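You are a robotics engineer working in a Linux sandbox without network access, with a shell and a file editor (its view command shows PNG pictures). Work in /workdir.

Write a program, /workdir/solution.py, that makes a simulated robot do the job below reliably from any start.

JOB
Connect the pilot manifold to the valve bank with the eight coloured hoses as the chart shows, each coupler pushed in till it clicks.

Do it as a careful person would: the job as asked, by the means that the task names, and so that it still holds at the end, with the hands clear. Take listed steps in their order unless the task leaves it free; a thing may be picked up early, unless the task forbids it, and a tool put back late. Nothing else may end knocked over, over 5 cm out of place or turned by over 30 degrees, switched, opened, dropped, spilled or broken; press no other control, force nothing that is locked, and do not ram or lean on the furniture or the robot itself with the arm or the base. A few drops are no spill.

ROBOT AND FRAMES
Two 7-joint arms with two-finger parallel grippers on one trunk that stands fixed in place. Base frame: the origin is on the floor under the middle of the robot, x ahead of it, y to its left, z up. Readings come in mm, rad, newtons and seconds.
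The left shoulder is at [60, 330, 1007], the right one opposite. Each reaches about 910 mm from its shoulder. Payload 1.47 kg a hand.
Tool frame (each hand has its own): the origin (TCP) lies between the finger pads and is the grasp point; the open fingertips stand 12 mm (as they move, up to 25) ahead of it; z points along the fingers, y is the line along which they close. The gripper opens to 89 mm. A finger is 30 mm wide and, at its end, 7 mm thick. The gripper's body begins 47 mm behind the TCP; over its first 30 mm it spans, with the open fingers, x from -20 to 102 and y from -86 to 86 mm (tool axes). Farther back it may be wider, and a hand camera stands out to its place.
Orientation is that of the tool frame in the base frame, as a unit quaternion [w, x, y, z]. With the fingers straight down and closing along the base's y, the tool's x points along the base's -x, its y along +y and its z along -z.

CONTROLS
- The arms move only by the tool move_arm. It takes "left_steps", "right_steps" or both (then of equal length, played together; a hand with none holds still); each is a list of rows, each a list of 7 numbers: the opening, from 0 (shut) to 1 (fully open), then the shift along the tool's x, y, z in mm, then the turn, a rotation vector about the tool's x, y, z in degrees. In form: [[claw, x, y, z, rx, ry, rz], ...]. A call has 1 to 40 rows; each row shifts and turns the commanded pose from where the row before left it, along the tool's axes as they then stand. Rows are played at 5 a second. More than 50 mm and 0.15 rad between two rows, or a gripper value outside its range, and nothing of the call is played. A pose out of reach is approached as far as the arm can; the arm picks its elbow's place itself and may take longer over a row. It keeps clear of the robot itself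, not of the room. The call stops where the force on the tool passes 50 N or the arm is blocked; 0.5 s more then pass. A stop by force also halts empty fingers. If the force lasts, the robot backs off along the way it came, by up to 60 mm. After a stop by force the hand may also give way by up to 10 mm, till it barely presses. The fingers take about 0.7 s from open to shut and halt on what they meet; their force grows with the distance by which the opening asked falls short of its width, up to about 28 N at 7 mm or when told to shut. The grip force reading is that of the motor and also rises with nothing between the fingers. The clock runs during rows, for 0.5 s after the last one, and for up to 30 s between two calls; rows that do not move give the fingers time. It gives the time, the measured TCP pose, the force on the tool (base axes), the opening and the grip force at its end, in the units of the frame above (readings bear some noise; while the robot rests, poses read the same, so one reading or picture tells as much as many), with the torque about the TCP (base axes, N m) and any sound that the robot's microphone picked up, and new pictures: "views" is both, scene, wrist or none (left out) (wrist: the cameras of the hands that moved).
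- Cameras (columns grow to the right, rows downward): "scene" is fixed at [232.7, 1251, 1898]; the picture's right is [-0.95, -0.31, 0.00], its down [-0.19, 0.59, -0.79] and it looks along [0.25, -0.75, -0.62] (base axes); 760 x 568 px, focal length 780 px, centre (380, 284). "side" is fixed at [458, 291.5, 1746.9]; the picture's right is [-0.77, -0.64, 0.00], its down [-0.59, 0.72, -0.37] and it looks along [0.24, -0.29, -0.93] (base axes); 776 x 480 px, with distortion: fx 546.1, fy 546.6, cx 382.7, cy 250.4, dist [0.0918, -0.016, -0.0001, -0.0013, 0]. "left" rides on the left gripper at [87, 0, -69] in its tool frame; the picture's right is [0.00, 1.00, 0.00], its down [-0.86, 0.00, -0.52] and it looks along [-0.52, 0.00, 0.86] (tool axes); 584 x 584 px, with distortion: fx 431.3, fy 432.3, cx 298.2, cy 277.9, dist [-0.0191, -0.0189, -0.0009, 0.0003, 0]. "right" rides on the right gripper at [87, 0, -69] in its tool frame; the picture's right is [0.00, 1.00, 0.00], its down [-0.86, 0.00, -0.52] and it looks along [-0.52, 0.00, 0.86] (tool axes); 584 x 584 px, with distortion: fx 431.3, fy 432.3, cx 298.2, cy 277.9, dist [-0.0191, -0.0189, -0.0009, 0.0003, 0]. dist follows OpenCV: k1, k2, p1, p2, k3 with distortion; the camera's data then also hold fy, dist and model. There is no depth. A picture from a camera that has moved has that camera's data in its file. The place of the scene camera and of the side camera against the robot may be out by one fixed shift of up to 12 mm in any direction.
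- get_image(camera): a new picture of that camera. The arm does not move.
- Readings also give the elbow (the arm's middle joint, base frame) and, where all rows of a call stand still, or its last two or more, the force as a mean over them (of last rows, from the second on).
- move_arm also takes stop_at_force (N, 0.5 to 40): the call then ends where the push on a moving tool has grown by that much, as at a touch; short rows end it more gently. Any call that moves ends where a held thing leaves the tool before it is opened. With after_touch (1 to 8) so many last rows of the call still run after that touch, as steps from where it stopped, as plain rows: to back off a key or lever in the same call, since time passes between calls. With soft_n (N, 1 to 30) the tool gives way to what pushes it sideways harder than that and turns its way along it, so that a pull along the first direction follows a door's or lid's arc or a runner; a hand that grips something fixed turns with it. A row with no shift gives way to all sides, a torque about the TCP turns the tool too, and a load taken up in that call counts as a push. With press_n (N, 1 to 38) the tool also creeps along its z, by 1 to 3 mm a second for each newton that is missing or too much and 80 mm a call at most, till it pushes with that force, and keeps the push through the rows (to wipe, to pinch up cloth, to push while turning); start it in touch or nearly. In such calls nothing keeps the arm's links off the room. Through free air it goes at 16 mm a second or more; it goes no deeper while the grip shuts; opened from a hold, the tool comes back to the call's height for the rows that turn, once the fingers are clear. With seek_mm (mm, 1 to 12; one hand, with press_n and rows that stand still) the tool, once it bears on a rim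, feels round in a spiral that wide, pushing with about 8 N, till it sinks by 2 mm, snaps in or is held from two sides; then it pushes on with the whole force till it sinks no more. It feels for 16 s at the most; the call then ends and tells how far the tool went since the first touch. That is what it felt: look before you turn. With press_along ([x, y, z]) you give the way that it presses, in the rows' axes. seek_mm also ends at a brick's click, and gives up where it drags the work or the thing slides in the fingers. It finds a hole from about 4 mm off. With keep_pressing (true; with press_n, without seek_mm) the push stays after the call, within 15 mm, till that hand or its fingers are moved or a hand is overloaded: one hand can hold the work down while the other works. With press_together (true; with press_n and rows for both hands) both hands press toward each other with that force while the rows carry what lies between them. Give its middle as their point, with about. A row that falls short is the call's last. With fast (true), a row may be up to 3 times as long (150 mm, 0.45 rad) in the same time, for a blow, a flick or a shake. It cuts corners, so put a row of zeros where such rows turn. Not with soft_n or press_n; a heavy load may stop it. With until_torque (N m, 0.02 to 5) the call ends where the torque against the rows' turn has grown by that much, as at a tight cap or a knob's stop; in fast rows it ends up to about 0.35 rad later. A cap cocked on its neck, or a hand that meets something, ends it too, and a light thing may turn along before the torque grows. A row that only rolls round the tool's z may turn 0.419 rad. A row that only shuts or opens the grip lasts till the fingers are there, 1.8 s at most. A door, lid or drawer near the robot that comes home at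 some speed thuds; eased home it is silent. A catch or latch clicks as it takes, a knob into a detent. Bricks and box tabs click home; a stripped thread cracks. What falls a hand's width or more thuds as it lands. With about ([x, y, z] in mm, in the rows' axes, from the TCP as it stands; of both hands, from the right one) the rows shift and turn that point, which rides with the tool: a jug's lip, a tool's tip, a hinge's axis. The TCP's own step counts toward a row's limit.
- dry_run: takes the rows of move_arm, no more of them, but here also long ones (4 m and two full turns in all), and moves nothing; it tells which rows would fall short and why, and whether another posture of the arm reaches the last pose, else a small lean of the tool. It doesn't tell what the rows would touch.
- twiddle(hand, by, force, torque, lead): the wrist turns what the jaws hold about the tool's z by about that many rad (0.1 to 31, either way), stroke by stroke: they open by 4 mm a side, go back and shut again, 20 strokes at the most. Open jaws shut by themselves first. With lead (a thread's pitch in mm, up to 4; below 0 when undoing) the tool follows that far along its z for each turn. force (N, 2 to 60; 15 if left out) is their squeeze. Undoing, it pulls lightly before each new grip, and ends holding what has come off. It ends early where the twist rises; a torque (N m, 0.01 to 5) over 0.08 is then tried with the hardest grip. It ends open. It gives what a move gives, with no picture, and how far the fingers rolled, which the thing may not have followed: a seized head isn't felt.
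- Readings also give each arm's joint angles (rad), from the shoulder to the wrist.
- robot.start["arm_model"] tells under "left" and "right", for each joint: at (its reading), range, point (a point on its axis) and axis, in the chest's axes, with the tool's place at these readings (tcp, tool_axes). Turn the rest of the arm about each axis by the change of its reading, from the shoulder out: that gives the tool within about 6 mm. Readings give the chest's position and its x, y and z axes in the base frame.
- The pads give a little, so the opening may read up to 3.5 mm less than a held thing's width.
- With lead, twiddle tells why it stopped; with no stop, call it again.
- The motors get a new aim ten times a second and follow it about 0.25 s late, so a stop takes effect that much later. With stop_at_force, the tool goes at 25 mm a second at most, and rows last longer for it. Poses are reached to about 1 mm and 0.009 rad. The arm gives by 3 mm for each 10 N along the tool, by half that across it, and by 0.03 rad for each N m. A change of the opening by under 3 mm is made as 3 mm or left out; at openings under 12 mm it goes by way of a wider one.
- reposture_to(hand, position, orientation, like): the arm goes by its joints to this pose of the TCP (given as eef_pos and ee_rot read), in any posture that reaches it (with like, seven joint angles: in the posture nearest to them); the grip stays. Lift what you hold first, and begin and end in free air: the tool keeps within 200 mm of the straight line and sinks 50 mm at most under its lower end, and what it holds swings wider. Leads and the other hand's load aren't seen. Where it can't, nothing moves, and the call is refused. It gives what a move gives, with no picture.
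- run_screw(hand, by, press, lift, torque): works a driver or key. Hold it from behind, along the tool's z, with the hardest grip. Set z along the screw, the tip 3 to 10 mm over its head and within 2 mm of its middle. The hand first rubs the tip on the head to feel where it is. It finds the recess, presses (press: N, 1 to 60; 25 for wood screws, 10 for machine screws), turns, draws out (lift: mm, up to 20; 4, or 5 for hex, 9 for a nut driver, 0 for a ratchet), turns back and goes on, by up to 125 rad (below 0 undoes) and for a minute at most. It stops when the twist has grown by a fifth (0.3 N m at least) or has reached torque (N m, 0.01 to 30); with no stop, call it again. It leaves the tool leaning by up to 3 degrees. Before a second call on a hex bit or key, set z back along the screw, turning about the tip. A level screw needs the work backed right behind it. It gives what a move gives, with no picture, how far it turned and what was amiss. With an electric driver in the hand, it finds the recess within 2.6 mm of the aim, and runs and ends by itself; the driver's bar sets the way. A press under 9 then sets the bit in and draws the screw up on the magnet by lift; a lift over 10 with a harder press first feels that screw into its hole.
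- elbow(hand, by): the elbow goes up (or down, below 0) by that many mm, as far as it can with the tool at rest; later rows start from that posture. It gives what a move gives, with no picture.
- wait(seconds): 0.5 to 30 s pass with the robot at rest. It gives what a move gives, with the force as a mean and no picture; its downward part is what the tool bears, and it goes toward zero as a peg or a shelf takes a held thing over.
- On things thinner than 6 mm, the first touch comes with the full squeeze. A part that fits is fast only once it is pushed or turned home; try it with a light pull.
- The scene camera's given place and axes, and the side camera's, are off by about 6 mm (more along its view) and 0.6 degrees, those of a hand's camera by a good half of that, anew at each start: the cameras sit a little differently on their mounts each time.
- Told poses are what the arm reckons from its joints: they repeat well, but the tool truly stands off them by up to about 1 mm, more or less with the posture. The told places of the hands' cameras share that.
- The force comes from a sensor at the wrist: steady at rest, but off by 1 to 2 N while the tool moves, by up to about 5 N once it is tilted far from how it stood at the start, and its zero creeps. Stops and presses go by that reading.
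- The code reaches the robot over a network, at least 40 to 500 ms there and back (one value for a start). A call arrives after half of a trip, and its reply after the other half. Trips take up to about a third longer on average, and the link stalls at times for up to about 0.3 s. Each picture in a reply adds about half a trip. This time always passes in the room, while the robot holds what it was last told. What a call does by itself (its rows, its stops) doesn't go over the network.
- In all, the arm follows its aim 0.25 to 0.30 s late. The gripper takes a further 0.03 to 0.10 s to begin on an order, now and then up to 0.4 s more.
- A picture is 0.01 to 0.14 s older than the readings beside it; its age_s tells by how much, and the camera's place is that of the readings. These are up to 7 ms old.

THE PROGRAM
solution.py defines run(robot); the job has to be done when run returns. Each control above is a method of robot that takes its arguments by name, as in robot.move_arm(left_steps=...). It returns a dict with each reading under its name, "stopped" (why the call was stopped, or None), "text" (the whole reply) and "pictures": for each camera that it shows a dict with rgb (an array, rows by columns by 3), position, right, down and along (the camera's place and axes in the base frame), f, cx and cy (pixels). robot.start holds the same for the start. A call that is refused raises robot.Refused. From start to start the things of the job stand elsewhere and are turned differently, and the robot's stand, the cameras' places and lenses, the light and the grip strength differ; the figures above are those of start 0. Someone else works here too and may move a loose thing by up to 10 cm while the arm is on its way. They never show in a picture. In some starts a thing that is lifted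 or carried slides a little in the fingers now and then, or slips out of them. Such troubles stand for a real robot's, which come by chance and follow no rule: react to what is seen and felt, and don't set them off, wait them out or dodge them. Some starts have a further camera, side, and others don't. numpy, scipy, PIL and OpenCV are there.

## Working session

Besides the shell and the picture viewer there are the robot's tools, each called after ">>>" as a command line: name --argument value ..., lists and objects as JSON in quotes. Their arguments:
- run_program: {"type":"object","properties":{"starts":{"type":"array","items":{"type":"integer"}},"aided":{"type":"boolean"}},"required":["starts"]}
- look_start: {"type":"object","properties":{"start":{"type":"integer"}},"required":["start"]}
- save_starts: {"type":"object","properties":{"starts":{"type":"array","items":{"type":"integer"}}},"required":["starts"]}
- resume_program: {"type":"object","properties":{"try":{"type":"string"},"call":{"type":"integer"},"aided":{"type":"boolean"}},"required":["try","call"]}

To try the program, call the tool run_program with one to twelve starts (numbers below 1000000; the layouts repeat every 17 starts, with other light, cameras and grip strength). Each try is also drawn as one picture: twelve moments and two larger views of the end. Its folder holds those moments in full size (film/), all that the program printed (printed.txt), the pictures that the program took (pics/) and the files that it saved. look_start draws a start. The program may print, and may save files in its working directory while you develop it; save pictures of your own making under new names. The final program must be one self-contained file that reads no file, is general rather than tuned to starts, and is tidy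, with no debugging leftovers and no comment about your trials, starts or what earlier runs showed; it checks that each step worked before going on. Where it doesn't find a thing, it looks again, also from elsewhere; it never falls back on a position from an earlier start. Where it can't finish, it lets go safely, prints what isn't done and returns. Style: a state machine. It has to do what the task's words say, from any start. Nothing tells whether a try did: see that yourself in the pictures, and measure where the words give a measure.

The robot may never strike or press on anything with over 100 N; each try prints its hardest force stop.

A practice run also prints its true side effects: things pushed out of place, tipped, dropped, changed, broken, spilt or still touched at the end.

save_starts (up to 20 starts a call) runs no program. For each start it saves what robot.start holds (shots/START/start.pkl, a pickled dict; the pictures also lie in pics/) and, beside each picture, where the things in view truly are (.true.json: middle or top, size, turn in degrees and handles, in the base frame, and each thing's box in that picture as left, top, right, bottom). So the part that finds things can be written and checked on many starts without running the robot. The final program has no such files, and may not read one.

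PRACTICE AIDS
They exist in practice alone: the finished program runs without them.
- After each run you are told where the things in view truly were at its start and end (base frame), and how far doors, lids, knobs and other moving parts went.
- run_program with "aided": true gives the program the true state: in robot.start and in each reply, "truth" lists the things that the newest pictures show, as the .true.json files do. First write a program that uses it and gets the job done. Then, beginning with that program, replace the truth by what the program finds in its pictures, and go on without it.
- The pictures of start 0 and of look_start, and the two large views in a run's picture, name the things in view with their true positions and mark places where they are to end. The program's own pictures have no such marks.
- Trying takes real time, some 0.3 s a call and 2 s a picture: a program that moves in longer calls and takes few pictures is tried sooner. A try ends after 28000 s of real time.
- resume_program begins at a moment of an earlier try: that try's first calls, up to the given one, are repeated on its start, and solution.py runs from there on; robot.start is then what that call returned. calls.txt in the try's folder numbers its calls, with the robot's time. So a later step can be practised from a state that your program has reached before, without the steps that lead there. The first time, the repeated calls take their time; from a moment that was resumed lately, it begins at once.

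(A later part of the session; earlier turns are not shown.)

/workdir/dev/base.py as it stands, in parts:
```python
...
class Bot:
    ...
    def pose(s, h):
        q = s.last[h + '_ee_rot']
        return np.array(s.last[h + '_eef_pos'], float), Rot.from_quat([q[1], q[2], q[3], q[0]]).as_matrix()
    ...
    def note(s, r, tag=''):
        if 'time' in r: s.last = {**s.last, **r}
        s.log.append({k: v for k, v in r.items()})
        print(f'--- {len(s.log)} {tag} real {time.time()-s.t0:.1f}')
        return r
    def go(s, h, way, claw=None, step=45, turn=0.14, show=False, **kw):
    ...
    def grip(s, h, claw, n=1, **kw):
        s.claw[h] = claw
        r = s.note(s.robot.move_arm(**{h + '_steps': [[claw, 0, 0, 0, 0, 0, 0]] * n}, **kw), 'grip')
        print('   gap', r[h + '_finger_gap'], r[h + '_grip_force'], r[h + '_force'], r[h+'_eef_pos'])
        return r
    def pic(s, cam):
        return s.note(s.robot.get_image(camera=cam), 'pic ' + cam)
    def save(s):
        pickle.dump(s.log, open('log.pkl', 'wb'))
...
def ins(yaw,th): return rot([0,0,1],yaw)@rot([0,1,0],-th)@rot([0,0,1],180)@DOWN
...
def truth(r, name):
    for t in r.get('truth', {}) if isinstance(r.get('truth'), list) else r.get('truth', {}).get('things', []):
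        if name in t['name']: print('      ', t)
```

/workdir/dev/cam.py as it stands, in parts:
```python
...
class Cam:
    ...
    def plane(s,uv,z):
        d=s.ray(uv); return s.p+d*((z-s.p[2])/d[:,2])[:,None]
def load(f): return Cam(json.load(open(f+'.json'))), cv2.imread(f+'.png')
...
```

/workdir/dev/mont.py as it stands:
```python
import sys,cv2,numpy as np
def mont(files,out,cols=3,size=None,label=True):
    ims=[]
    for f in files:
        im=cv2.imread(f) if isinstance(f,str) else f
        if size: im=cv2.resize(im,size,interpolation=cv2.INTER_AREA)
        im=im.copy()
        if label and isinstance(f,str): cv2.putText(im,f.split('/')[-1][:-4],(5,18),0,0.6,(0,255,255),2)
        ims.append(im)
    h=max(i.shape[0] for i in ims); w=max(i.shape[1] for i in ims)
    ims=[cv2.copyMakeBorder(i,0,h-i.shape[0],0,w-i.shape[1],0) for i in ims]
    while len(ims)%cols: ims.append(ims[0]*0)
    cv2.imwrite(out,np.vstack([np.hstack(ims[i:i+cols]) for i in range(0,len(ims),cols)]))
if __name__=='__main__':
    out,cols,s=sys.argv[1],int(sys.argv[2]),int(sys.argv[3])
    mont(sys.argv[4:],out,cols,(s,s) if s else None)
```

>>> resume_program --try "003_start0" --call 6 --aided true

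```text
start 0: the program ran to its end; ended at 19 s after 6 calls; force stops 0; side effects: ph orange hose a is still touched; picture: runs/004_start0/film.png
truly, at the start (base frame, mm): red pilot hose middle [794.0, 72.0, 743.0]; red coupler middle [801.0, 319.0, 747.0], turned -9.0 degrees; red coupler middle [796.0, -175.0, 747.0], turned -4.0 degrees; blue pilot hose middle [611.0, -121.0, 743.0]; blue coupler middle [601.0, 127.0, 747.0], turned 2.0 degrees; blue coupler middle [622.0, -369.0, 747.0], turned 2.0 degrees; yellow pilot hose middle [862.0, 36.0, 743.0]; yellow coupler middle [871.0, 284.0, 747.0], turned -2.0 degrees; yellow coupler middle [854.0, -212.0, 747.0], turned -2.0 degrees; green pilot hose middle [539.0, -106.0, 743.0]; green coupler middle [539.0, 142.0, 747.0], turned 0.0 degrees; green coupler middle [538.0, -355.0, 747.0], turned 0.0 degrees; orange pilot hose middle [630.0, 45.0, 743.0]; orange coupler middle [630.0, 293.0, 747.0], turned 0.0 degrees; orange coupler middle [630.0, -203.0, 747.0], turned 0.0 degrees; white pilot hose middle [769.0, -42.0, 745.0]
truly, at the end (base frame, mm): red pilot hose middle [794.0, 72.0, 743.0]; red coupler middle [801.0, 319.0, 747.0], turned -9.0 degrees; red coupler middle [796.0, -175.0, 747.0], turned -4.0 degrees; blue pilot hose middle [611.0, -121.0, 743.0]; blue coupler middle [601.0, 127.0, 747.0], turned 2.0 degrees; blue coupler middle [622.0, -369.0, 747.0], turned 2.0 degrees; yellow pilot hose middle [862.0, 36.0, 743.0]; yellow coupler middle [871.0, 284.0, 747.0], turned -2.0 degrees; yellow coupler middle [854.0, -212.0, 747.0], turned -2.0 degrees; green pilot hose middle [539.0, -106.0, 743.0]; green coupler middle [539.0, 142.0, 747.0], turned 0.0 degrees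; green coupler middle [538.0, -355.0, 747.0], turned 0.0 degrees; orange pilot hose middle [685.0, 105.0, 854.0]; orange coupler middle [679.0, 164.0, 838.0], turned 30.0 degrees; orange coupler middle [638.0, 13.0, 747.0], turned -180.0 degrees; white pilot hose middle [769.0, -42.0, 745.0]
True
--- 1 reposture real 4.5
   t 12.1 err [-0.4  0.  -0.3] 0.23 F [0.3, -0.1, -0.5] gap 16.3 stopped None q [0.431, 0.201, -0.272, 2.229, 0.253, 0.208, -1.066] like [ 0.46  0.2  -0.3   2.23  0.26  0.21 -1.07]
--- 2 reposture real 8.8
   t 13.9 err [ 0.1 -0.1 -0.1] 0.07 F [-0.1, -0.2, -0.4] gap 16.3 stopped None q [0.45, 0.351, -0.155, 2.428, 0.325, -0.62, -0.55] like [ 0.45  0.35 -0.16  2.43  0.32 -0.62 -0.54]
--- 3 reposture real 15.5
   t 17.2 err [-0.3 -0.4 -0. ] 0.17 F [-0.1, 0.2, -0.3] gap 16.3 stopped None q [1.501, 1.721, -1.302, 2.403, 0.307, -0.932, 1.515] like [ 0.4   0.82 -0.02  2.24  0.39 -1.46 -0.02]
--- 4 pic side real 16.8
       {'name': 'orange pilot hose', 'centre': [673.0, 126.0, 874.0], 'corners': [[661.0, 199.0, 928.0], [639.0, 38.0, 747.0], [639.0, 38.0, 747.0], [668.0, 192.0, 962.0]], 'top_z': 989.0}
       {'name': 'orange coupler', 'centre': [660.0, 199.0, 903.0], 'size': [17.0, 14.0, 53.0], 'yaw': 30.0, 'tilt': 2, 'foot_top_z': [876.0, 930.0]}
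       {'name': 'orange coupler', 'centre': [638.0, 14.0, 747.0], 'size': [17.0, 14.0, 53.0], 'yaw': 179.0, 'tilt': 90, 'foot_top_z': [736.0, 758.0]}
--- 5 pic scene real 17.8
--- 6 left 2 rows real 21.6
   t 18.9 err [ 0.   0.8 -0.1] 0.06 F [-0.1, 0.1, -0.6] gap 16.3 stopped None q [1.497, 1.791, -1.154, 2.199, 0.574, -0.799, 1.335]
       {'name': 'orange pilot hose', 'centre': [685.0, 105.0, 854.0], 'corners': [[682.0, 163.0, 886.0], [651.0, 126.0, 773.0], [638.0, 38.0, 747.0], [724.0, 62.0, 917.0]], 'top_z': 946.0}
       {'name': 'orange coupler', 'centre': [678.0, 164.0, 838.0], 'size': [17.0, 14.0, 53.0], 'yaw': 30.0, 'tilt': 2, 'foot_top_z': [811.0, 865.0]}
       {'name': 'orange coupler', 'centre': [638.0, 13.0, 747.0], 'size': [17.0, 14.0, 53.0], 'yaw': -180.0, 'tilt': 90, 'foot_top_z': [736.0, 758.0]}
```

```bash
cd /workdir; python3 dev/mont.py tmp/m.png 2 0 $(ls runs/004_start0/pics/*.png | tail -4)
```

```text
(no output)
```

View /workdir/tmp/m.png

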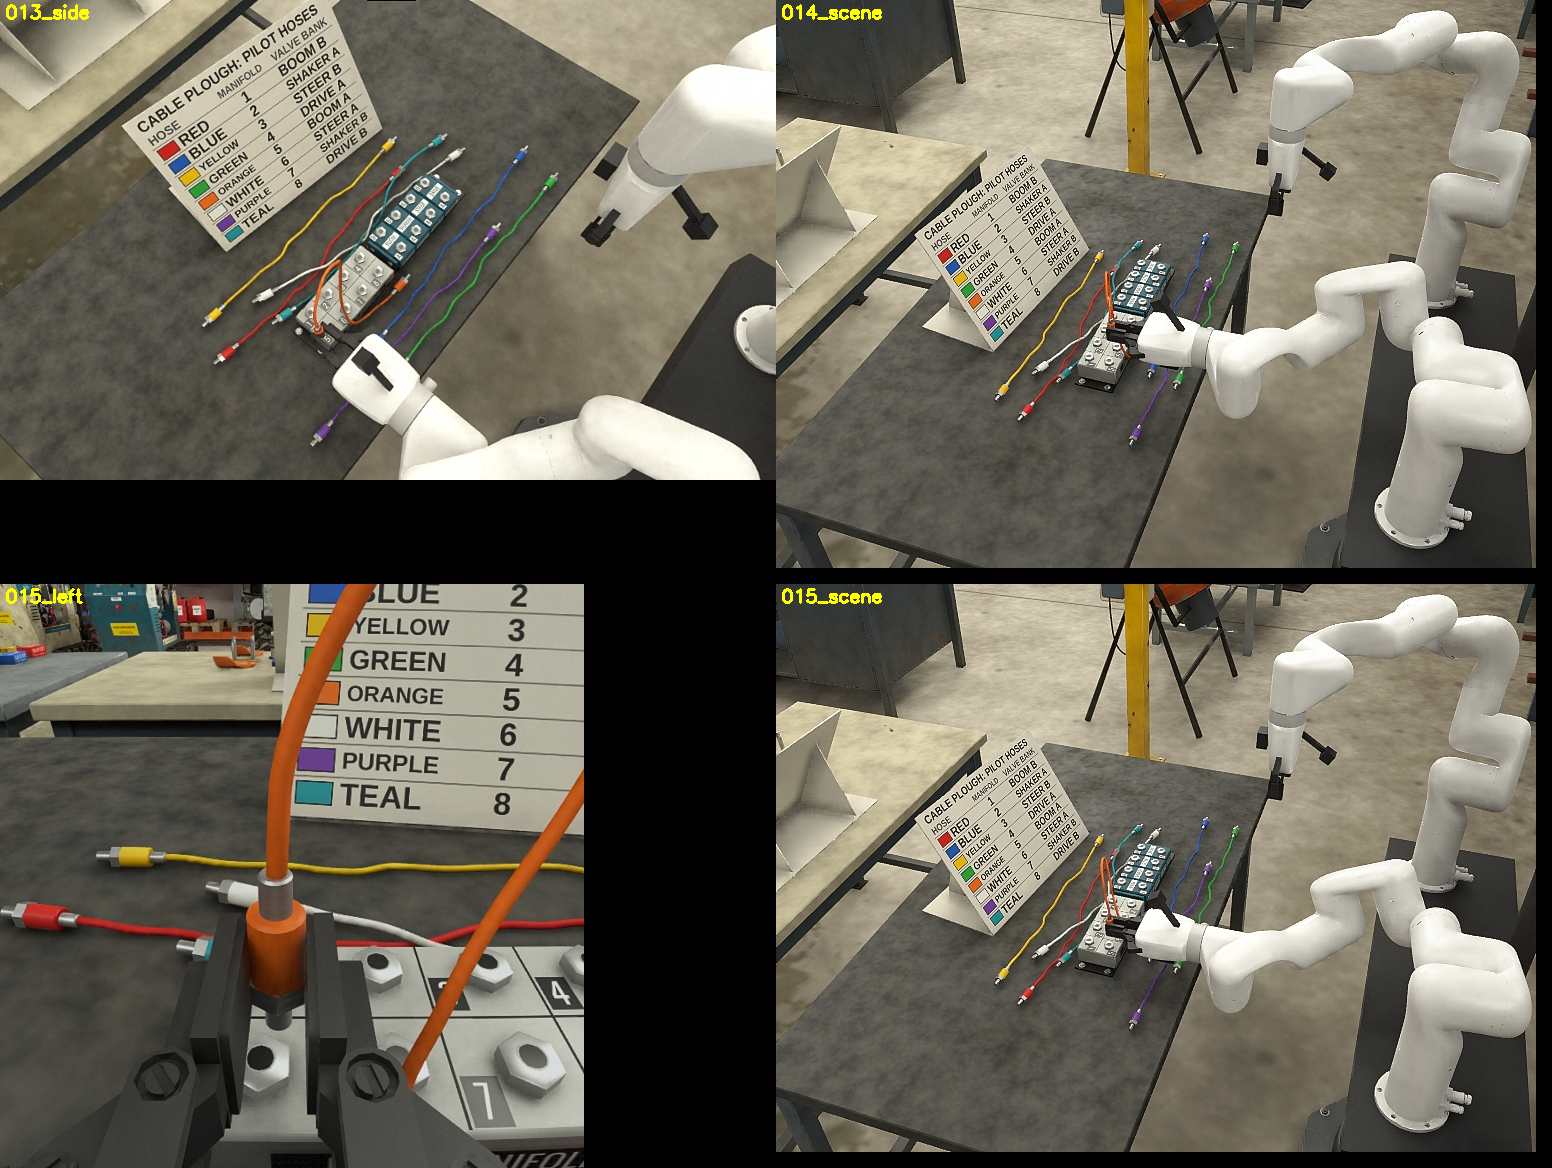

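```bash
cd /workdir; cat > tmp/a.py <<'EOF'
import sys; sys.path.insert(0,'dev')
from cam import *
d='runs/002_start0/pics/'
C={n:load(d+n+'_left') for n in ['001','002','003','005','006','007','009','022']}
c=lambda n:C[n][0]
e,im=load('runs/004_start0/pics/015_left')
print(e.p)
for z in (786,789,792,795): print(e.plane([(260,473),(531,471),(377,377),(484,378)],z).round(1), e.plane([(278,438)],z+22).round(1))
cv2.imwrite('tmp/m.png',cv2.resize(im[270:540,150:420],None,fx=4,fy=4,interpolation=cv2.INTER_CUBIC))
EOF
python3 tmp/a.py
```

```text
[592.1 164.4 924. ]
[[680.  177.1 786. ]
 [680.3  82.  786. ]
 [725.5 129.6 786. ]
 [724.8  82.9 786. ]] [[678.  170.3 808. ]]
[[678.1 176.8 789. ]
 [678.4  83.8 789. ]
 [722.6 130.3 789. ]
 [721.9  84.7 789. ]] [[675.8 170.1 811. ]]
[[676.2 176.6 792. ]
 [676.5  85.6 792. ]
 [719.7 131.1 792. ]
 [719.   86.5 792. ]] [[673.6 170.  814. ]]
[[674.3 176.3 795. ]
 [674.5  87.4 795. ]
 [716.8 131.8 795. ]
 [716.1  88.2 795. ]] [[671.4 169.8 817. ]]
```

View /workdir/tmp/m.png

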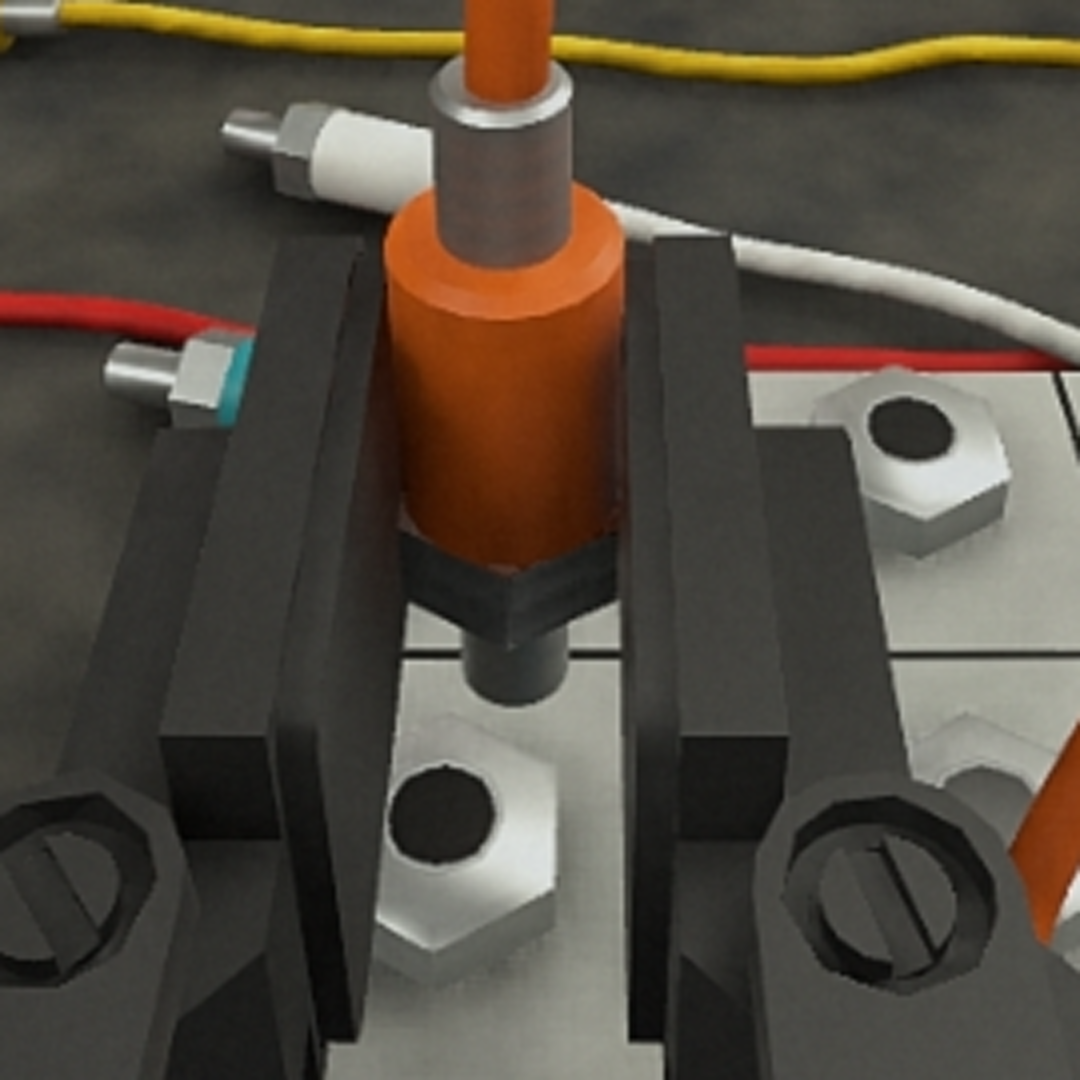

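```bash
cd /workdir; cat > dev/e2.py <<'EOF'
def run(robot):
    b = Bot(robot)
    try:
        h = 'left'; b.claw[h] = 0
        RI = ins(0, 88)
        p = np.array([677 - 19, 170.3, 820.])
        r = b.go(h, [(p, RI)], views='wrist'); truth(r, 'orange c')
        for i in range(12):
            p = b.pose(h)[0]
            r = b.go(h, [(p + [0, 0, -2], None)])
            print('     z', r['left_eef_pos'], r['left_wrist_torque'], [l for l in r['text'].split('\n') if 'sound' in l or 'click' in l], r.get('sound'))
            if abs(r['left_force'][2]) > 40: break
        r = b.pic('left'); truth(r, 'orange c')
        r = b.grip(h, 0.35, views='wrist'); truth(r, 'orange c')
        r = b.go(h, [(b.pose(h)[0] + [-60, 0, 0], None)], views='both'); truth(r, 'orange')
        b.pic('side')
    finally:
        b.save()
EOF
cat dev/base.py dev/kin.py dev/e2.py > solution.py
```

```text
(no output)
```

>>> resume_program --try "004_start0" --call 12 --aided true

```text
start 0: the program ran to its end; ended at 35 s after 17 calls; force stops 0; side effects: ph green hose a is still touched; picture: runs/005_start0/film.png
truly, at the start (base frame, mm): red pilot hose middle [794.0, 72.0, 743.0]; red coupler middle [801.0, 319.0, 747.0], turned -9.0 degrees; red coupler middle [796.0, -175.0, 747.0], turned -4.0 degrees; blue pilot hose middle [611.0, -121.0, 743.0]; blue coupler middle [601.0, 127.0, 747.0], turned 2.0 degrees; blue coupler middle [622.0, -369.0, 747.0], turned 2.0 degrees; yellow pilot hose middle [862.0, 36.0, 743.0]; yellow coupler middle [871.0, 284.0, 747.0], turned -2.0 degrees; yellow coupler middle [854.0, -212.0, 747.0], turned -2.0 degrees; green pilot hose middle [539.0, -106.0, 743.0]; green coupler middle [539.0, 142.0, 747.0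], turned 0.0 degrees; green coupler middle [538.0, -355.0, 747.0], turned 0.0 degrees; orange pilot hose middle [630.0, 45.0, 743.0]; orange coupler middle [630.0, 293.0, 747.0], turned 0.0 degrees; orange coupler middle [630.0, -203.0, 747.0], turned 0.0 degrees; white pilot hose middle [769.0, -42.0, 745.0]
truly, at the end (base frame, mm): red pilot hose middle [794.0, 72.0, 743.0]; red coupler middle [801.0, 319.0, 747.0], turned -9.0 degrees; red coupler middle [796.0, -175.0, 747.0], turned -4.0 degrees; blue pilot hose middle [611.0, -121.0, 743.0]; blue coupler middle [601.0, 127.0, 747.0], turned 2.0 degrees; blue coupler middle [622.0, -369.0, 747.0], turned 2.0 degrees; yellow pilot hose middle [862.0, 36.0, 743.0]; yellow coupler middle [871.0, 284.0, 747.0], turned -2.0 degrees; yellow coupler middle [854.0, -212.0, 747.0], turned -2.0 degrees; green pilot hose middle [521.0, -105.0, 743.0]; green coupler middle [539.0, -354.0, 747.0], turned 0.0 degrees; orange pilot hose middle [691.0, 44.0, 823.0]; orange coupler middle [688.0, 176.0, 810.0], turned 33.0 degrees; orange coupler middle [627.0, -153.0, 747.0], turned 173.0 degrees; white pilot hose middle [769.0, -42.0, 745.0]; white coupler middle [825.0, 196.0, 747.0], turned -21.0 degrees
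, 812.4] [-0.02, -0.06, 0.05] [] None
--- 9 left 1 rows real 13.3
   t 28.1 err [-0.1  0.1  2. ] 0.0 F [-2.7, 0.6, 10.7] gap 16.3 stopped None q [1.452, 1.798, -1.084, 2.14, 0.682, -0.831, 1.232]
     z [658.6, 170.9, 812.4] [-0.02, -0.07, 0.05] [] None
--- 10 left 1 rows real 14.4
   t 29.0 err [0.  0.  1.9] 0.0 F [-3.3, 0.9, 13.3] gap 16.3 stopped None q [1.452, 1.803, -1.082, 2.138, 0.689, -0.831, 1.229]
     z [658.6, 170.9, 812.3] [-0.03, -0.12, 0.04] [] None
--- 11 left 1 rows real 15.7
   t 29.9 err [-0.1  0.   1.9] 0.0 F [-4.4, 0.6, 16.5] gap 16.3 stopped None q [1.442, 1.787, -1.07, 2.129, 0.707, -0.843, 1.197]
     z [658.5, 170.9, 812.2] [-0.04, -0.13, 0.03] [] None
--- 12 left 1 rows real 16.7
   t 30.9 err [-0.4  0.   1.6] 0.0 F [-4.6, 0.7, 19.1] gap 16.3 stopped None q [1.442, 1.791, -1.068, 2.126, 0.716, -0.843, 1.196]
     z [658.1, 170.9, 811.8] [-0.04, -0.16, 0.05] [] None
--- 13 left 1 rows real 18.2
   t 31.8 err [0. 0. 2.] 0.0 F [-5.5, 1.1, 21.6] gap 16.3 stopped None q [1.442, 1.796, -1.068, 2.124, 0.723, -0.841, 1.192]
     z [658.1, 170.9, 811.8] [-0.04, -0.25, 0.05] [] None
--- 14 pic left real 19.2
       {'name': 'orange coupler', 'centre': [678.0, 170.0, 815.0], 'size': [17.0, 14.0, 53.0], 'yaw': 24.0, 'tilt': 1, 'foot_top_z': [789.0, 842.0]}
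       {'name': 'orange coupler', 'centre': [628.0, -153.0, 747.0], 'size': [17.0, 14.0, 53.0], 'yaw': 171.0, 'tilt': 90, 'foot_top_z': [736.0, 758.0]}
--- 15 grip real 22.2
   gap 30.7 0.1 [-0.1, 0.0, -0.4] [658.2, 170.9, 811.6]
       {'name': 'orange coupler', 'centre': [687.0, 176.0, 811.0], 'size': [17.0, 14.0, 53.0], 'yaw': 23.0, 'tilt': 20, 'foot_top_z': [783.0, 839.0]}
       {'name': 'orange coupler', 'centre': [628.0, -153.0, 747.0], 'size': [17.0, 14.0, 53.0], 'yaw': 173.0, 'tilt': 90, 'foot_top_z': [736.0, 758.0]}
--- 16 left 2 rows real 25.8
   t 34.8 err [ 0.3 -0.8 -8.2] 0.0 F [0.3, 0.3, 9.3] gap 30.7 stopped None q [1.588, 1.717, -0.965, 2.325, 0.733, -0.89, 1.215]
       {'name': 'orange pilot hose', 'centre': [691.0, 44.0, 823.0], 'corners': [[696.0, 181.0, 833.0], [630.0, -129.0, 747.0], [630.0, -129.0, 747.0], [728.0, 163.0, 883.0]], 'top_z': 896.0}
       {'name': 'orange coupler', 'centre': [688.0, 176.0, 810.0], 'size': [17.0, 14.0, 53.0], 'yaw': 33.0, 'tilt': 23, 'foot_top_z': [782.0, 838.0]}
       {'name': 'orange coupler', 'centre': [627.0, -153.0, 747.0], 'size': [17.0, 14.0, 53.0], 'yaw': 173.0, 'tilt': 90, 'foot_top_z': [736.0, 758.0]}
--- 17 pic side real 27.3
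```

```bash
cd /workdir; head -32 runs/005_start0/printed.txt | cut -c1-220; python3 dev/mont.py tmp/m.png 3 0 $(ls runs/005_start0/pics/*.png | tail -6)
```

```text
--- 1 left 1 rows real 2.4
   t 20.7 err [0.1 0.6 0.4] 0.37 F [-0.2, 0.2, -0.3] gap 16.3 stopped None q [1.475, 1.803, -1.124, 2.178, 0.604, -0.815, 1.309]
       {'name': 'orange coupler', 'centre': [678.0, 170.0, 823.0], 'size': [17.0, 14.0, 53.0], 'yaw': 24.0, 'tilt': 3, 'foot_top_z': [796.0, 850.0]}
       {'name': 'orange coupler', 'centre': [628.0, -153.0, 747.0], 'size': [17.0, 14.0, 53.0], 'yaw': 171.0, 'tilt': 90, 'foot_top_z': [736.0, 758.0]}
--- 2 left 1 rows real 4.3
   t 21.8 err [ 0.   0.1 -0.3] 0.0 F [0.0, -0.4, -0.2] gap 16.3 stopped None q [1.463, 1.787, -1.107, 2.169, 0.623, -0.827, 1.274]
     z [658.1, 171.0, 818.1] [-0.01, 0.07, 0.08] [] None
--- 3 left 1 rows real 5.7
   t 22.7 err [ 0.3 -0.1 -0.3] 0.0 F [0.0, 0.2, -0.3] gap 16.3 stopped None q [1.463, 1.792, -1.105, 2.164, 0.628, -0.826, 1.272]
     z [658.4, 170.9, 815.8] [-0.02, 0.04, -0.01] [] None
--- 4 left 1 rows real 7.0
   t 23.6 err [0.  0.1 1.1] 0.0 F [-0.2, -0.1, 0.0] gap 16.3 stopped None q [1.463, 1.794, -1.103, 2.162, 0.632, -0.824, 1.272]
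     z [658.4, 171.0, 814.9] [-0.01, 0.09, 0.04] [] None
--- 5 left 1 rows real 8.6
   t 24.5 err [ 0.2 -0.2 -0.2] 0.0 F [-0.2, -0.2, -0.6] gap 16.3 stopped None q [1.463, 1.801, -1.1, 2.157, 0.641, -0.822, 1.271]
     z [658.6, 170.8, 812.7] [-0.01, -0.01, 0.06] [] None
--- 6 left 1 rows real 9.6
   t 25.4 err [0.1 0.1 1.9] 0.0 F [-0.5, 0.1, 2.7] gap 16.3 stopped None q [1.463, 1.806, -1.098, 2.154, 0.649, -0.822, 1.269]
     z [658.7, 170.9, 812.6] [-0.02, -0.01, 0.04] [] None
--- 7 left 1 rows real 11.2
   t 26.3 err [-0.1 -0.1  1.9] 0.0 F [-1.9, 0.6, 5.7] gap 16.3 stopped None q [1.452, 1.789, -1.086, 2.147, 0.667, -0.833, 1.236]
     z [658.6, 170.8, 812.5] [-0.02, -0.03, 0.02] [] None
--- 8 left 1 rows real 12.1
   t 27.2 err [0.1 0.  1.9] 0.0 F [-2.2, 0.5, 8.1] gap 16.3 stopped None q [1.452, 1.794, -1.084, 2.143, 0.674, -0.833, 1.234]
     z [658.7, 170.8, 812.4] [-0.02, -0.06, 0.05] [] None
--- 9 left 1 rows real 13.3
   t 28.1 err [-0.1  0.1  2. ] 0.0 F [-2.7, 0.6, 10.7] gap 16.3 stopped None q [1.452, 1.798, -1.084, 2.14, 0.682, -0.831, 1.232]
     z [658.6, 170.9, 812.4] [-0.02, -0.07, 0.05] [] None
--- 10 left 1 rows real 14.4
   t 29.0 err [0.  0.  1.9] 0.0 F [-3.3, 0.9, 13.3] gap 16.3 stopped None q [1.452, 1.803, -1.082, 2.138, 0.689, -0.831, 1.229]
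     z [658.6, 170.9, 812.3] [-0.03, -0.12, 0.04] [] None
--- 11 left 1 rows real 15.7
```

View /workdir/tmp/m.png

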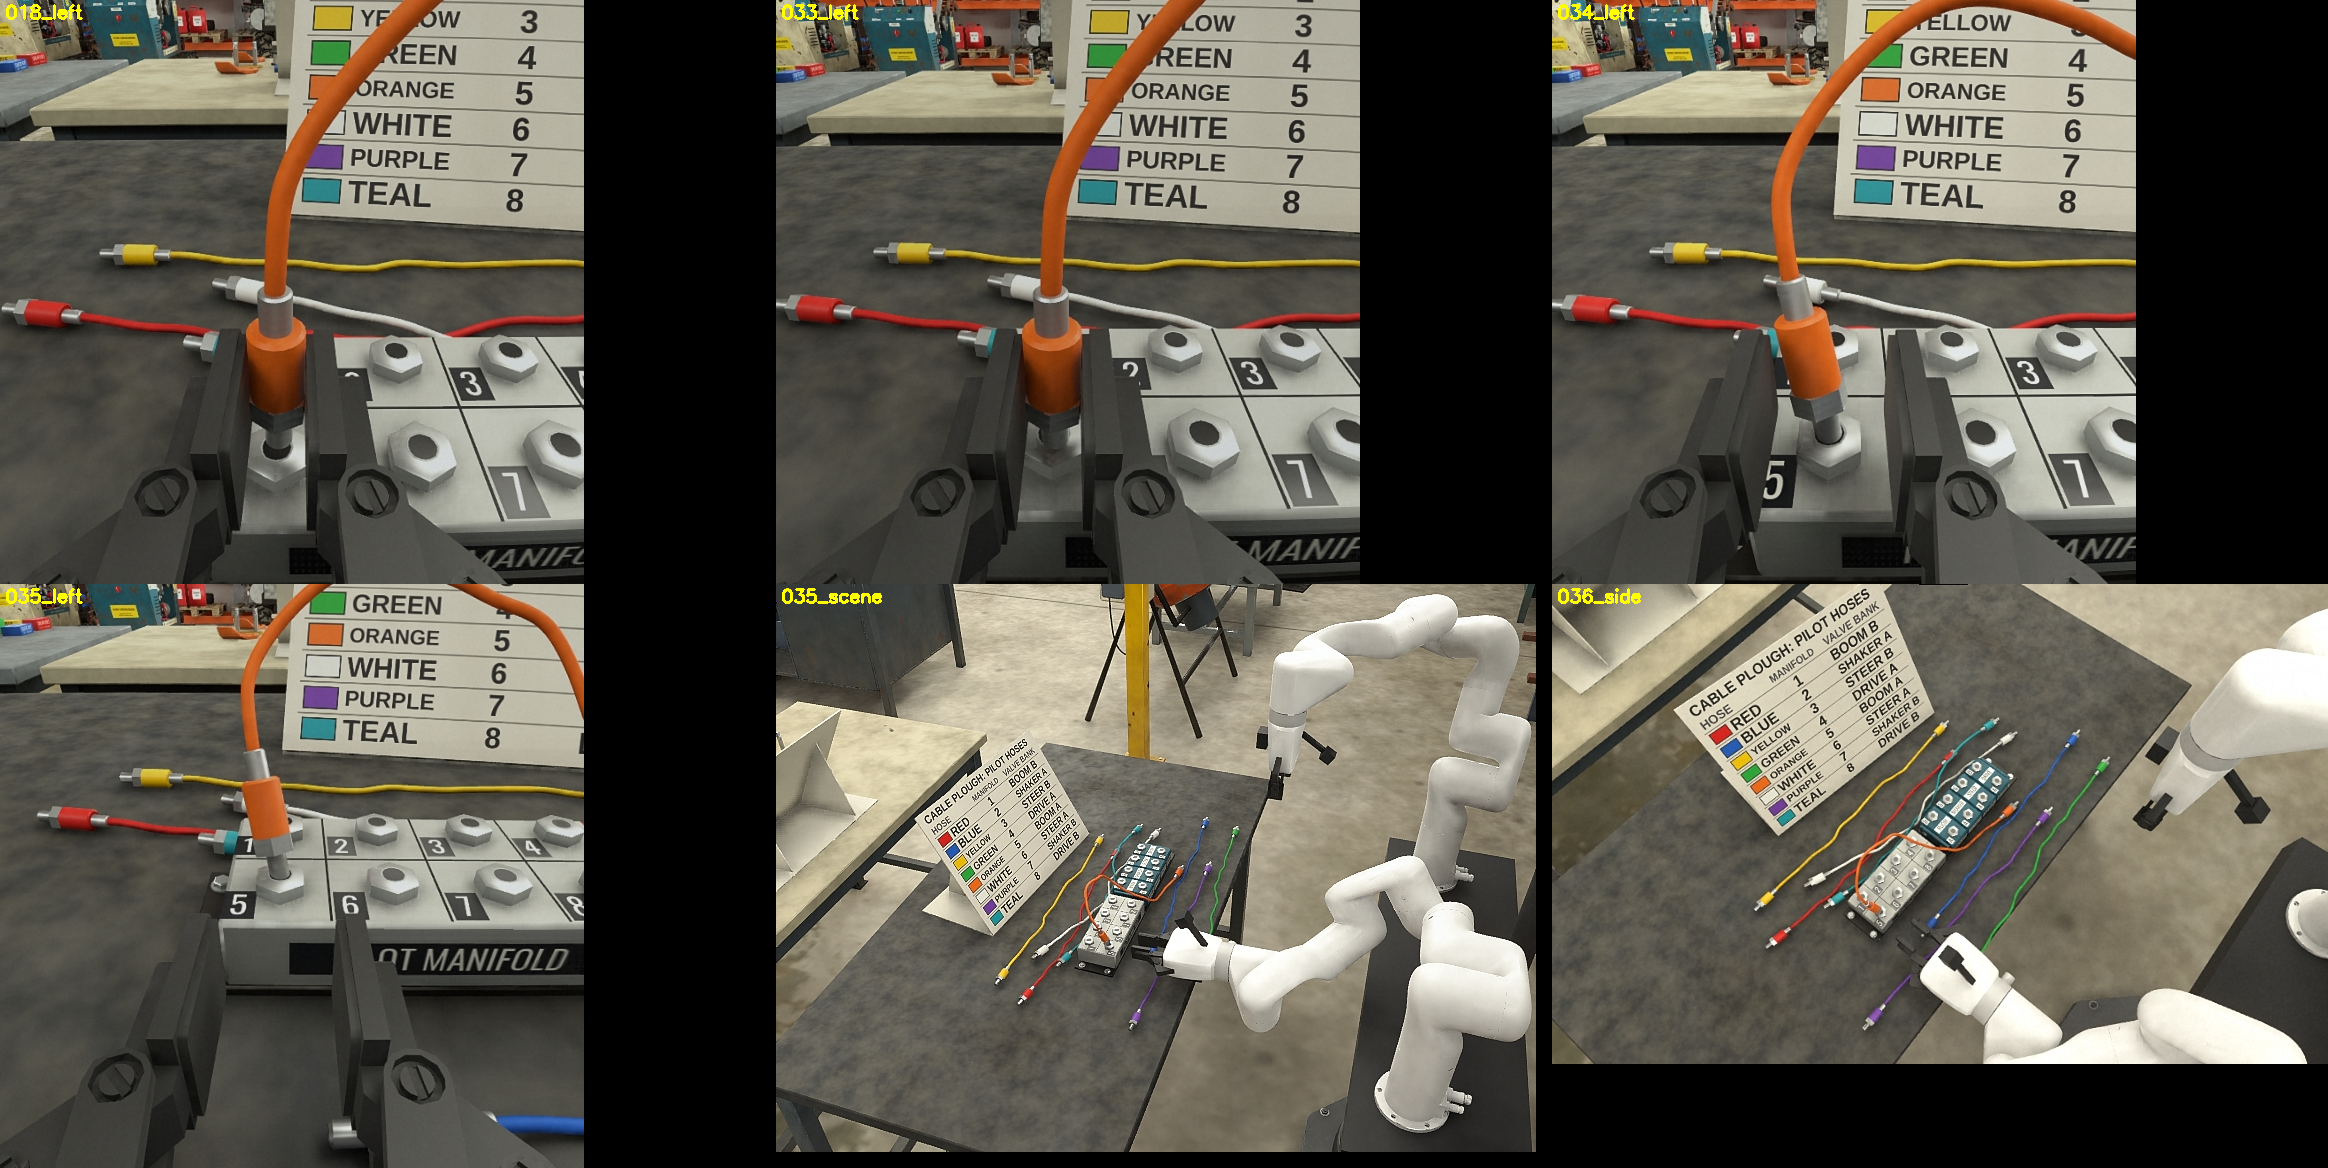

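```bash
cd /workdir; cat > dev/e2.py <<'EOF'
def run(robot):
    b = Bot(robot)
    import io, contextlib
    def probe(dx, dy):
        with contextlib.redirect_stdout(io.StringIO()):
            p = np.array([658 + dx, 170.5 + dy, 819.])
            b.go(h, [(b.pose(h)[0] * [1, 1, 0] + [0, 0, 819], RI), (p, RI), (p, RI)])
            r = b.go(h, [(p - [0, 0, 22], RI)], step=4, stop_at_force=4)
        print(dx, dy, r['left_eef_pos'], r['left_force'], bool(r['stopped']), [l for l in r['text'].split('\n') if 'sound' in l or 'click' in l])
    try:
        h = 'left'; b.claw[h] = 0
        RI = ins(0, 89.5)
        for dx in (-6, -4, -2, 0, 2, 4, 6): probe(dx, 0)
        for dy in (-6, -4, -2, 2, 4, 6): probe(0, dy)
        r = b.pic('left'); truth(r, 'orange c')
    finally:
        b.save()
EOF
cat dev/base.py dev/kin.py dev/e2.py > solution.py
```

```text
(no output)
```

>>> resume_program --try "004_start0" --call 12 --aided true

```text
start 0: the program ran to its end; ended at 59 s after 27 calls; force stops 0; side effects: ph orange hose a is still touched; picture: runs/006_start0/film.png
truly, at the start (base frame, mm): red pilot hose middle [794.0, 72.0, 743.0]; red coupler middle [801.0, 319.0, 747.0], turned -9.0 degrees; red coupler middle [796.0, -175.0, 747.0], turned -4.0 degrees; blue pilot hose middle [611.0, -121.0, 743.0]; blue coupler middle [601.0, 127.0, 747.0], turned 2.0 degrees; blue coupler middle [622.0, -369.0, 747.0], turned 2.0 degrees; yellow pilot hose middle [862.0, 36.0, 743.0]; yellow coupler middle [871.0, 284.0, 747.0], turned -2.0 degrees; yellow coupler middle [854.0, -212.0, 747.0], turned -2.0 degrees; green pilot hose middle [539.0, -106.0, 743.0]; green coupler middle [539.0, 142.0, 747.0], turned 0.0 degrees; green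 coupler middle [538.0, -355.0, 747.0], turned 0.0 degrees; orange pilot hose middle [630.0, 45.0, 743.0]; orange coupler middle [630.0, 293.0, 747.0], turned 0.0 degrees; orange coupler middle [630.0, -203.0, 747.0], turned 0.0 degrees; white pilot hose middle [769.0, -42.0, 745.0]
truly, at the end (base frame, mm): red pilot hose middle [794.0, 72.0, 743.0]; red coupler middle [801.0, 319.0, 747.0], turned -9.0 degrees; red coupler middle [796.0, -175.0, 747.0], turned -4.0 degrees; blue pilot hose middle [611.0, -121.0, 743.0]; blue coupler middle [601.0, 127.0, 747.0], turned 2.0 degrees; blue coupler middle [622.0, -369.0, 747.0], turned 2.0 degrees; yellow pilot hose middle [862.0, 36.0, 743.0]; yellow coupler middle [871.0, 284.0, 747.0], turned -2.0 degrees; yellow coupler middle [854.0, -212.0, 747.0], turned -2.0 degrees; green pilot hose middle [539.0, -106.0, 743.0]; green coupler middle [538.0, -355.0, 747.0], turned 0.0 degrees; orange pilot hose middle [673.0, 38.0, 832.0]; orange coupler middle [678.0, 176.0, 816.0], turned 23.0 degrees; orange coupler middle [628.0, -153.0, 747.0], turned 171.0 degrees; white pilot hose middle [769.0, -42.0, 745.0]; white coupler middle [825.0, 196.0, 747.0], turned -21.0 degrees
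-6 0 [652.2, 170.3, 812.1] [0.0, 0.1, 0.3] True []
-4 0 [653.8, 171.1, 812.0] [-0.4, 0.1, 0.5] True []
-2 0 [656.2, 170.2, 811.8] [0.0, 0.0, 0.7] True []
0 0 [658.3, 170.1, 811.6] [-0.2, 0.1, 0.4] True []
2 0 [660.6, 171.3, 807.2] [0.9, 0.9, -0.6] True []
4 0 [661.2, 171.1, 810.5] [-1.4, 1.2, 1.0] True []
6 0 [664.7, 169.4, 811.7] [-0.3, 0.1, 0.5] True []
0 -6 [657.6, 164.5, 812.1] [-0.2, 0.0, 0.9] True []
0 -4 [658.1, 166.5, 812.0] [-0.1, 0.0, 0.5] True []
0 -2 [658.4, 168.4, 811.9] [-0.1, 0.0, 0.4] True []
0 2 [658.0, 172.3, 811.9] [-0.4, 0.2, 0.5] True []
0 4 [658.7, 174.7, 811.9] [-0.1, -0.2, 0.6] True []
0 6 [658.5, 176.5, 812.0] [-0.1, 0.2, 0.3] True []
--- 27 pic left real 63.8
       {'name': 'orange coupler', 'centre': [678.0, 176.0, 816.0], 'size': [17.0, 14.0, 53.0], 'yaw': 23.0, 'tilt': 1, 'foot_top_z': [789.0, 842.0]}
       {'name': 'orange coupler', 'centre': [628.0, -153.0, 747.0], 'size': [17.0, 14.0, 53.0], 'yaw': 171.0, 'tilt': 90, 'foot_top_z': [736.0, 758.0]}
```

```bash
cd /workdir; cat > dev/e2.py <<'EOF'
def run(robot):
    b = Bot(robot)
    try:
        h = 'left'; b.claw[h] = 0
        RI = ins(0, 89.5)
        p = np.array([658, 169, 815.])
        b.go(h, [(p, RI), (p, RI)])
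        r = b.note(robot.move_arm(left_steps=[[0,0,0,0,0,0,0]] * 2, press_n=30, seek_mm=5, press_along=[-1, 0, 0], views='wrist')); print(r['text']); truth(r, 'orange c')
        print({k: v for k, v in r.items() if k not in ('text', 'pictures', 'truth')})
        r = b.note(robot.move_arm(left_steps=[[0,0,0,0,0,0,0]] * 2)); print(r['left_eef_pos'], r['left_force'])
        r = b.note(robot.move_arm(left_steps=[[0,3,0,0,0,0,0]] * 3, stop_at_force=4)); print(r['left_eef_pos'], r['left_force'], r['stopped'])
        r = b.grip(h, 0.35, views='wrist'); truth(r, 'orange c')
        r = b.go(h, [(b.pose(h)[0] + [-60, 0, 15], None)], views='both'); truth(r, 'orange')
        b.pic('side')
    finally:
        b.save()
EOF
cat dev/base.py dev/kin.py dev/e2.py > solution.py
```

```text
(no output)
```

>>> resume_program --try "004_start0" --call 12 --aided true

```text
start 0: the program ran to its end; ended at 31 s after 7 calls; force stops 0; side effects: none; picture: runs/007_start0/film.png
truly, at the start (base frame, mm): red pilot hose middle [794.0, 72.0, 743.0]; red coupler middle [801.0, 319.0, 747.0], turned -9.0 degrees; red coupler middle [796.0, -175.0, 747.0], turned -4.0 degrees; blue pilot hose middle [611.0, -121.0, 743.0]; blue coupler middle [601.0, 127.0, 747.0], turned 2.0 degrees; blue coupler middle [622.0, -369.0, 747.0], turned 2.0 degrees; yellow pilot hose middle [862.0, 36.0, 743.0]; yellow coupler middle [871.0, 284.0, 747.0], turned -2.0 degrees; yellow coupler middle [854.0, -212.0, 747.0], turned -2.0 degrees; green pilot hose middle [539.0, -106.0, 743.0]; green coupler middle [539.0, 142.0, 747.0], turned 0.0 degrees; green coupler middle [538.0, -355.0, 747.0], turned 0.0 degrees; orange pilot hose middle [630.0, 45.0, 743.0]; orange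 coupler middle [630.0, 293.0, 747.0], turned 0.0 degrees; orange coupler middle [630.0, -203.0, 747.0], turned 0.0 degrees; white pilot hose middle [769.0, -42.0, 745.0]
truly, at the end (base frame, mm): red pilot hose middle [794.0, 72.0, 743.0]; red coupler middle [801.0, 319.0, 747.0], turned -9.0 degrees; red coupler middle [796.0, -175.0, 747.0], turned -4.0 degrees; blue pilot hose middle [611.0, -121.0, 743.0]; blue coupler middle [601.0, 127.0, 747.0], turned 2.0 degrees; blue coupler middle [622.0, -369.0, 747.0], turned 2.0 degrees; yellow pilot hose middle [862.0, 36.0, 743.0]; yellow coupler middle [871.0, 284.0, 747.0], turned -2.0 degrees; yellow coupler middle [854.0, -212.0, 747.0], turned -2.0 degrees; green pilot hose middle [538.0, -106.0, 743.0]; green coupler middle [538.0, -355.0, 747.0], turned 0.0 degrees; orange pilot hose middle [677.0, 38.0, 828.0]; orange coupler middle [680.0, 171.0, 804.0], turned 34.0 degrees; orange coupler middle [628.0, -153.0, 747.0], turned 172.0 degrees; white pilot hose middle [769.0, -42.0, 745.0]; white coupler middle [825.0, 196.0, 747.0], turned -21.0 degrees
s held from two sides; the commanded pose is now the measured one', 'time': 25.2, 'left_eef_pos': [661.1, 171.4, 804.3], 'left_ee_rot': [-0.004, 0.723, 0.006, 0.691], 'left_force': [-1.5, 0.1, 1.0], 'left_mean force': [-0.07, 1.15, 9.03], 'left_wrist_torque': [0.0, 0.0, 0.04], 'left_finger_gap': 16.3, 'left_grip_force': 28.2, 'left_joint angles': [1.452, 1.803, -1.084, 2.129, 0.668, -0.806, 1.244], 'left_elbow': [138.8, 58.0, 915.8], 'right_eef_pos': [419.5, -195.5, 1011.8], 'right_ee_rot': [0.0, 0.0, 1.0, 0.0], 'right_force': [0.3, -0.1, 0.1], 'right_mean force': [0.24, -0.06, 0.23], 'right_wrist_torque': [0.01, 0.04, 0.0], 'right_finger_gap': 89.0, 'right_grip_force':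 0.1, 'right_joint angles': [1.405, -0.529, -0.866, 2.213, -0.41, 1.312, -2.421], 'right_elbow': [80.0, -454.1, 1276.9], "left joints allow a turn about the tool's z of": [4.712, -4.538], 'the left tool went since the first touch': [2.9, 1.3, -7.7], 'chest position': [0.1, -0.0, 1007.1], 'chest axes': [[1.0, 0.0, 0.0], [0.0, 1.0, 0.0001], [0.0, -0.0001, 1.0]], 'stopped in row 2 (left hand)': 'it sank and bears again, or is held from two sides; the commanded pose is now the measured one'}
--- 3  real 14.1
[661.1, 171.4, 804.3] [-2.2, -0.1, 1.5]
--- 4  real 16.1
[661.3, 171.6, 804.3] [-0.3, 0.1, -0.2] stopped in row 3 (left hand): the force on the tool changed by as much as was asked; the commanded pose now lies on the row's line, as far along as the tool got
--- 5 grip real 19.2
   gap 30.7 0.2 [-0.3, -0.1, 0.3] [661.3, 171.6, 804.3]
       {'name': 'orange coupler', 'centre': [680.0, 171.0, 804.0], 'size': [17.0, 14.0, 53.0], 'yaw': 34.0, 'tilt': 1, 'foot_top_z': [778.0, 831.0]}
       {'name': 'orange coupler', 'centre': [628.0, -153.0, 747.0], 'size': [17.0, 14.0, 53.0], 'yaw': 172.0, 'tilt': 90, 'foot_top_z': [736.0, 758.0]}
--- 6 left 2 rows real 21.5
   t 30.7 err [-0.4  0.1 -0.6] 0.0 F [0.0, 0.0, -0.2] gap 30.7 stopped None q [1.611, 1.717, -1.007, 2.354, 0.695, -0.864, 1.251]
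       {'name': 'orange pilot hose', 'centre': [677.0, 38.0, 828.0], 'corners': [[680.0, 172.0, 829.0], [631.0, -129.0, 747.0], [631.0, -129.0, 747.0], [686.0, 167.0, 863.0]], 'top_z': 907.0}
       {'name': 'orange coupler', 'centre': [680.0, 171.0, 804.0], 'size': [17.0, 14.0, 53.0], 'yaw': 34.0, 'tilt': 1, 'foot_top_z': [778.0, 831.0]}
       {'name': 'orange coupler', 'centre': [628.0, -153.0, 747.0], 'size': [17.0, 14.0, 53.0], 'yaw': 172.0, 'tilt': 90, 'foot_top_z': [736.0, 758.0]}
--- 7 pic side real 22.6
```

```bash
cd /workdir; cat runs/007_start0/printed.txt | cut -c1-1220; python3 dev/mont.py tmp/m.png 3 0 $(ls runs/007_start0/pics/*.png | tail -5)
```

```text
--- 1 left 2 rows real 2.2
   t 20.9 err [-0.3  1.  -0.4] 0.66 F [-0.2, 0.0, -0.5] gap 16.3 stopped None q [1.477, 1.829, -1.1, 2.147, 0.689, -0.805, 1.257]
--- 2  real 12.5
time: 25.2
left_eef_pos: [661.1, 171.4, 804.3]
left_ee_rot: [-0.004, 0.723, 0.006, 0.691]
left_force: [-1.5, 0.1, 1.0]
left_mean force: [-0.07, 1.15, 9.03]
left_wrist_torque: [0.0, 0.0, 0.04]
left_finger_gap: 16.3
left_grip_force: 28.2
left_joint angles: [1.452, 1.803, -1.084, 2.129, 0.668, -0.806, 1.244]
left_elbow: [138.8, 58.0, 915.8]
right_eef_pos: [419.5, -195.5, 1011.8]
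right_ee_rot: [0.0, 0.0, 1.0, 0.0]
right_force: [0.3, -0.1, 0.1]
right_mean force: [0.24, -0.06, 0.23]
right_wrist_torque: [0.01, 0.04, 0.0]
right_finger_gap: 89.0
right_grip_force: 0.1
right_joint angles: [1.405, -0.529, -0.866, 2.213, -0.41, 1.312, -2.421]
right_elbow: [80.0, -454.1, 1276.9]
left joints allow a turn about the tool's z of: [4.712, -4.538]
the left tool went since the first touch: [2.9, 1.3, -7.7]
chest position: [0.1, -0.0, 1007.1]
chest axes: [[1.0, 0.0, 0.0], [0.0, 1.0, 0.0001], [0.0, -0.0001, 1.0]]
stopped in row 2 (left hand): it sank and bears again, or is held from two sides; the commanded pose is now the measured one
       {'name': 'orange coupler', 'centre': [681.0, 171.0, 807.0], 'size': [17.0, 14.0, 53.0], 'yaw': 24.0, 'tilt': 3, 'foot_top_z': [780.0, 834.0]}
       {'name': 'orange coupler', 'centre': [628.0, -153.0, 747.0], 'size': [17.0, 14.0, 53.0], 'yaw': 171.0, 'tilt': 90, 'foot_top_z': [736.0, 758.0]}
{'stopped': 'stopped in row 2 (left hand): it sank and bears again, or is held from two sides; the commanded pose is now the measured one', 'time': 25.2, 'left_eef_pos': [661.1, 171.4, 804.3], 'left_ee_rot': [-0.004, 0.723, 0.006, 0.691], 'left_force': [-1.5, 0.1, 1.0], 'left_mean force': [-0.07, 1.15, 9.03], 'left_wrist_torque': [0.0, 0.0, 0.04], 'left_finger_gap': 16.3, 'left_grip_force': 28.2, 'left_joint angles': [1.452, 1.803, -1.084, 2.129, 0.668, -0.806, 1.244], 'left_elbow': [138.8, 58.0, 915.8], 'right_eef_pos': [419.5, -195.5, 1011.8], 'right_ee_rot': [0.0, 0.0, 1.0, 0.0], 'right_force': [0.3, -0.1, 0.1], 'right_mean force': [0.24, -0.06, 0.23], 'right_wrist_torque': [0.01, 0.04, 0.0], 'right_finger_gap': 89.0, 'right_grip_force': 0.1, 'right_joint angles': [1.405, -0.529, -0.866, 2.213, -0.41, 1.312, -2.421], 'right_elbow': [80.0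, -454.1, 1276.9], "left joints allow a turn about the tool's z of": [4.712, -4.538], 'the left tool went since the first touch': [2.9, 1.3, -7.7], 'chest position': [0.1, -0.0, 1007.1], 'chest axes': [[1.0, 0.0, 0.0], [0.0, 1.0, 0.0001], [0.0, -0.0001, 1.0]], 'stopped in row 2 (left hand)': 'it sank and bears again, or is held from two sides; the commanded pose is 
--- 3  real 14.1
[661.1, 171.4, 804.3] [-2.2, -0.1, 1.5]
--- 4  real 16.1
[661.3, 171.6, 804.3] [-0.3, 0.1, -0.2] stopped in row 3 (left hand): the force on the tool changed by as much as was asked; the commanded pose now lies on the row's line, as far along as the tool got
--- 5 grip real 19.2
   gap 30.7 0.2 [-0.3, -0.1, 0.3] [661.3, 171.6, 804.3]
       {'name': 'orange coupler', 'centre': [680.0, 171.0, 804.0], 'size': [17.0, 14.0, 53.0], 'yaw': 34.0, 'tilt': 1, 'foot_top_z': [778.0, 831.0]}
       {'name': 'orange coupler', 'centre': [628.0, -153.0, 747.0], 'size': [17.0, 14.0, 53.0], 'yaw': 172.0, 'tilt': 90, 'foot_top_z': [736.0, 758.0]}
--- 6 left 2 rows real 21.5
   t 30.7 err [-0.4  0.1 -0.6] 0.0 F [0.0, 0.0, -0.2] gap 30.7 stopped None q [1.611, 1.717, -1.007, 2.354, 0.695, -0.864, 1.251]
       {'name': 'orange pilot hose', 'centre': [677.0, 38.0, 828.0], 'corners': [[680.0, 172.0, 829.0], [631.0, -129.0, 747.0], [631.0, -129.0, 747.0], [686.0, 167.0, 863.0]], 'top_z': 907.0}
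       {'name': 'orange coupler', 'centre': [680.0, 171.0, 804.0], 'size': [17.0, 14.0, 53.0], 'yaw': 34.0, 'tilt': 1, 'foot_top_z': [778.0, 831.0]}
       {'name': 'orange coupler', 'centre': [628.0, -153.0, 747.0], 'size': [17.0, 14.0, 53.0], 'yaw': 172.0, 'tilt': 90, 'foot_top_z': [736.0, 758.0]}
--- 7 pic side real 22.6
```

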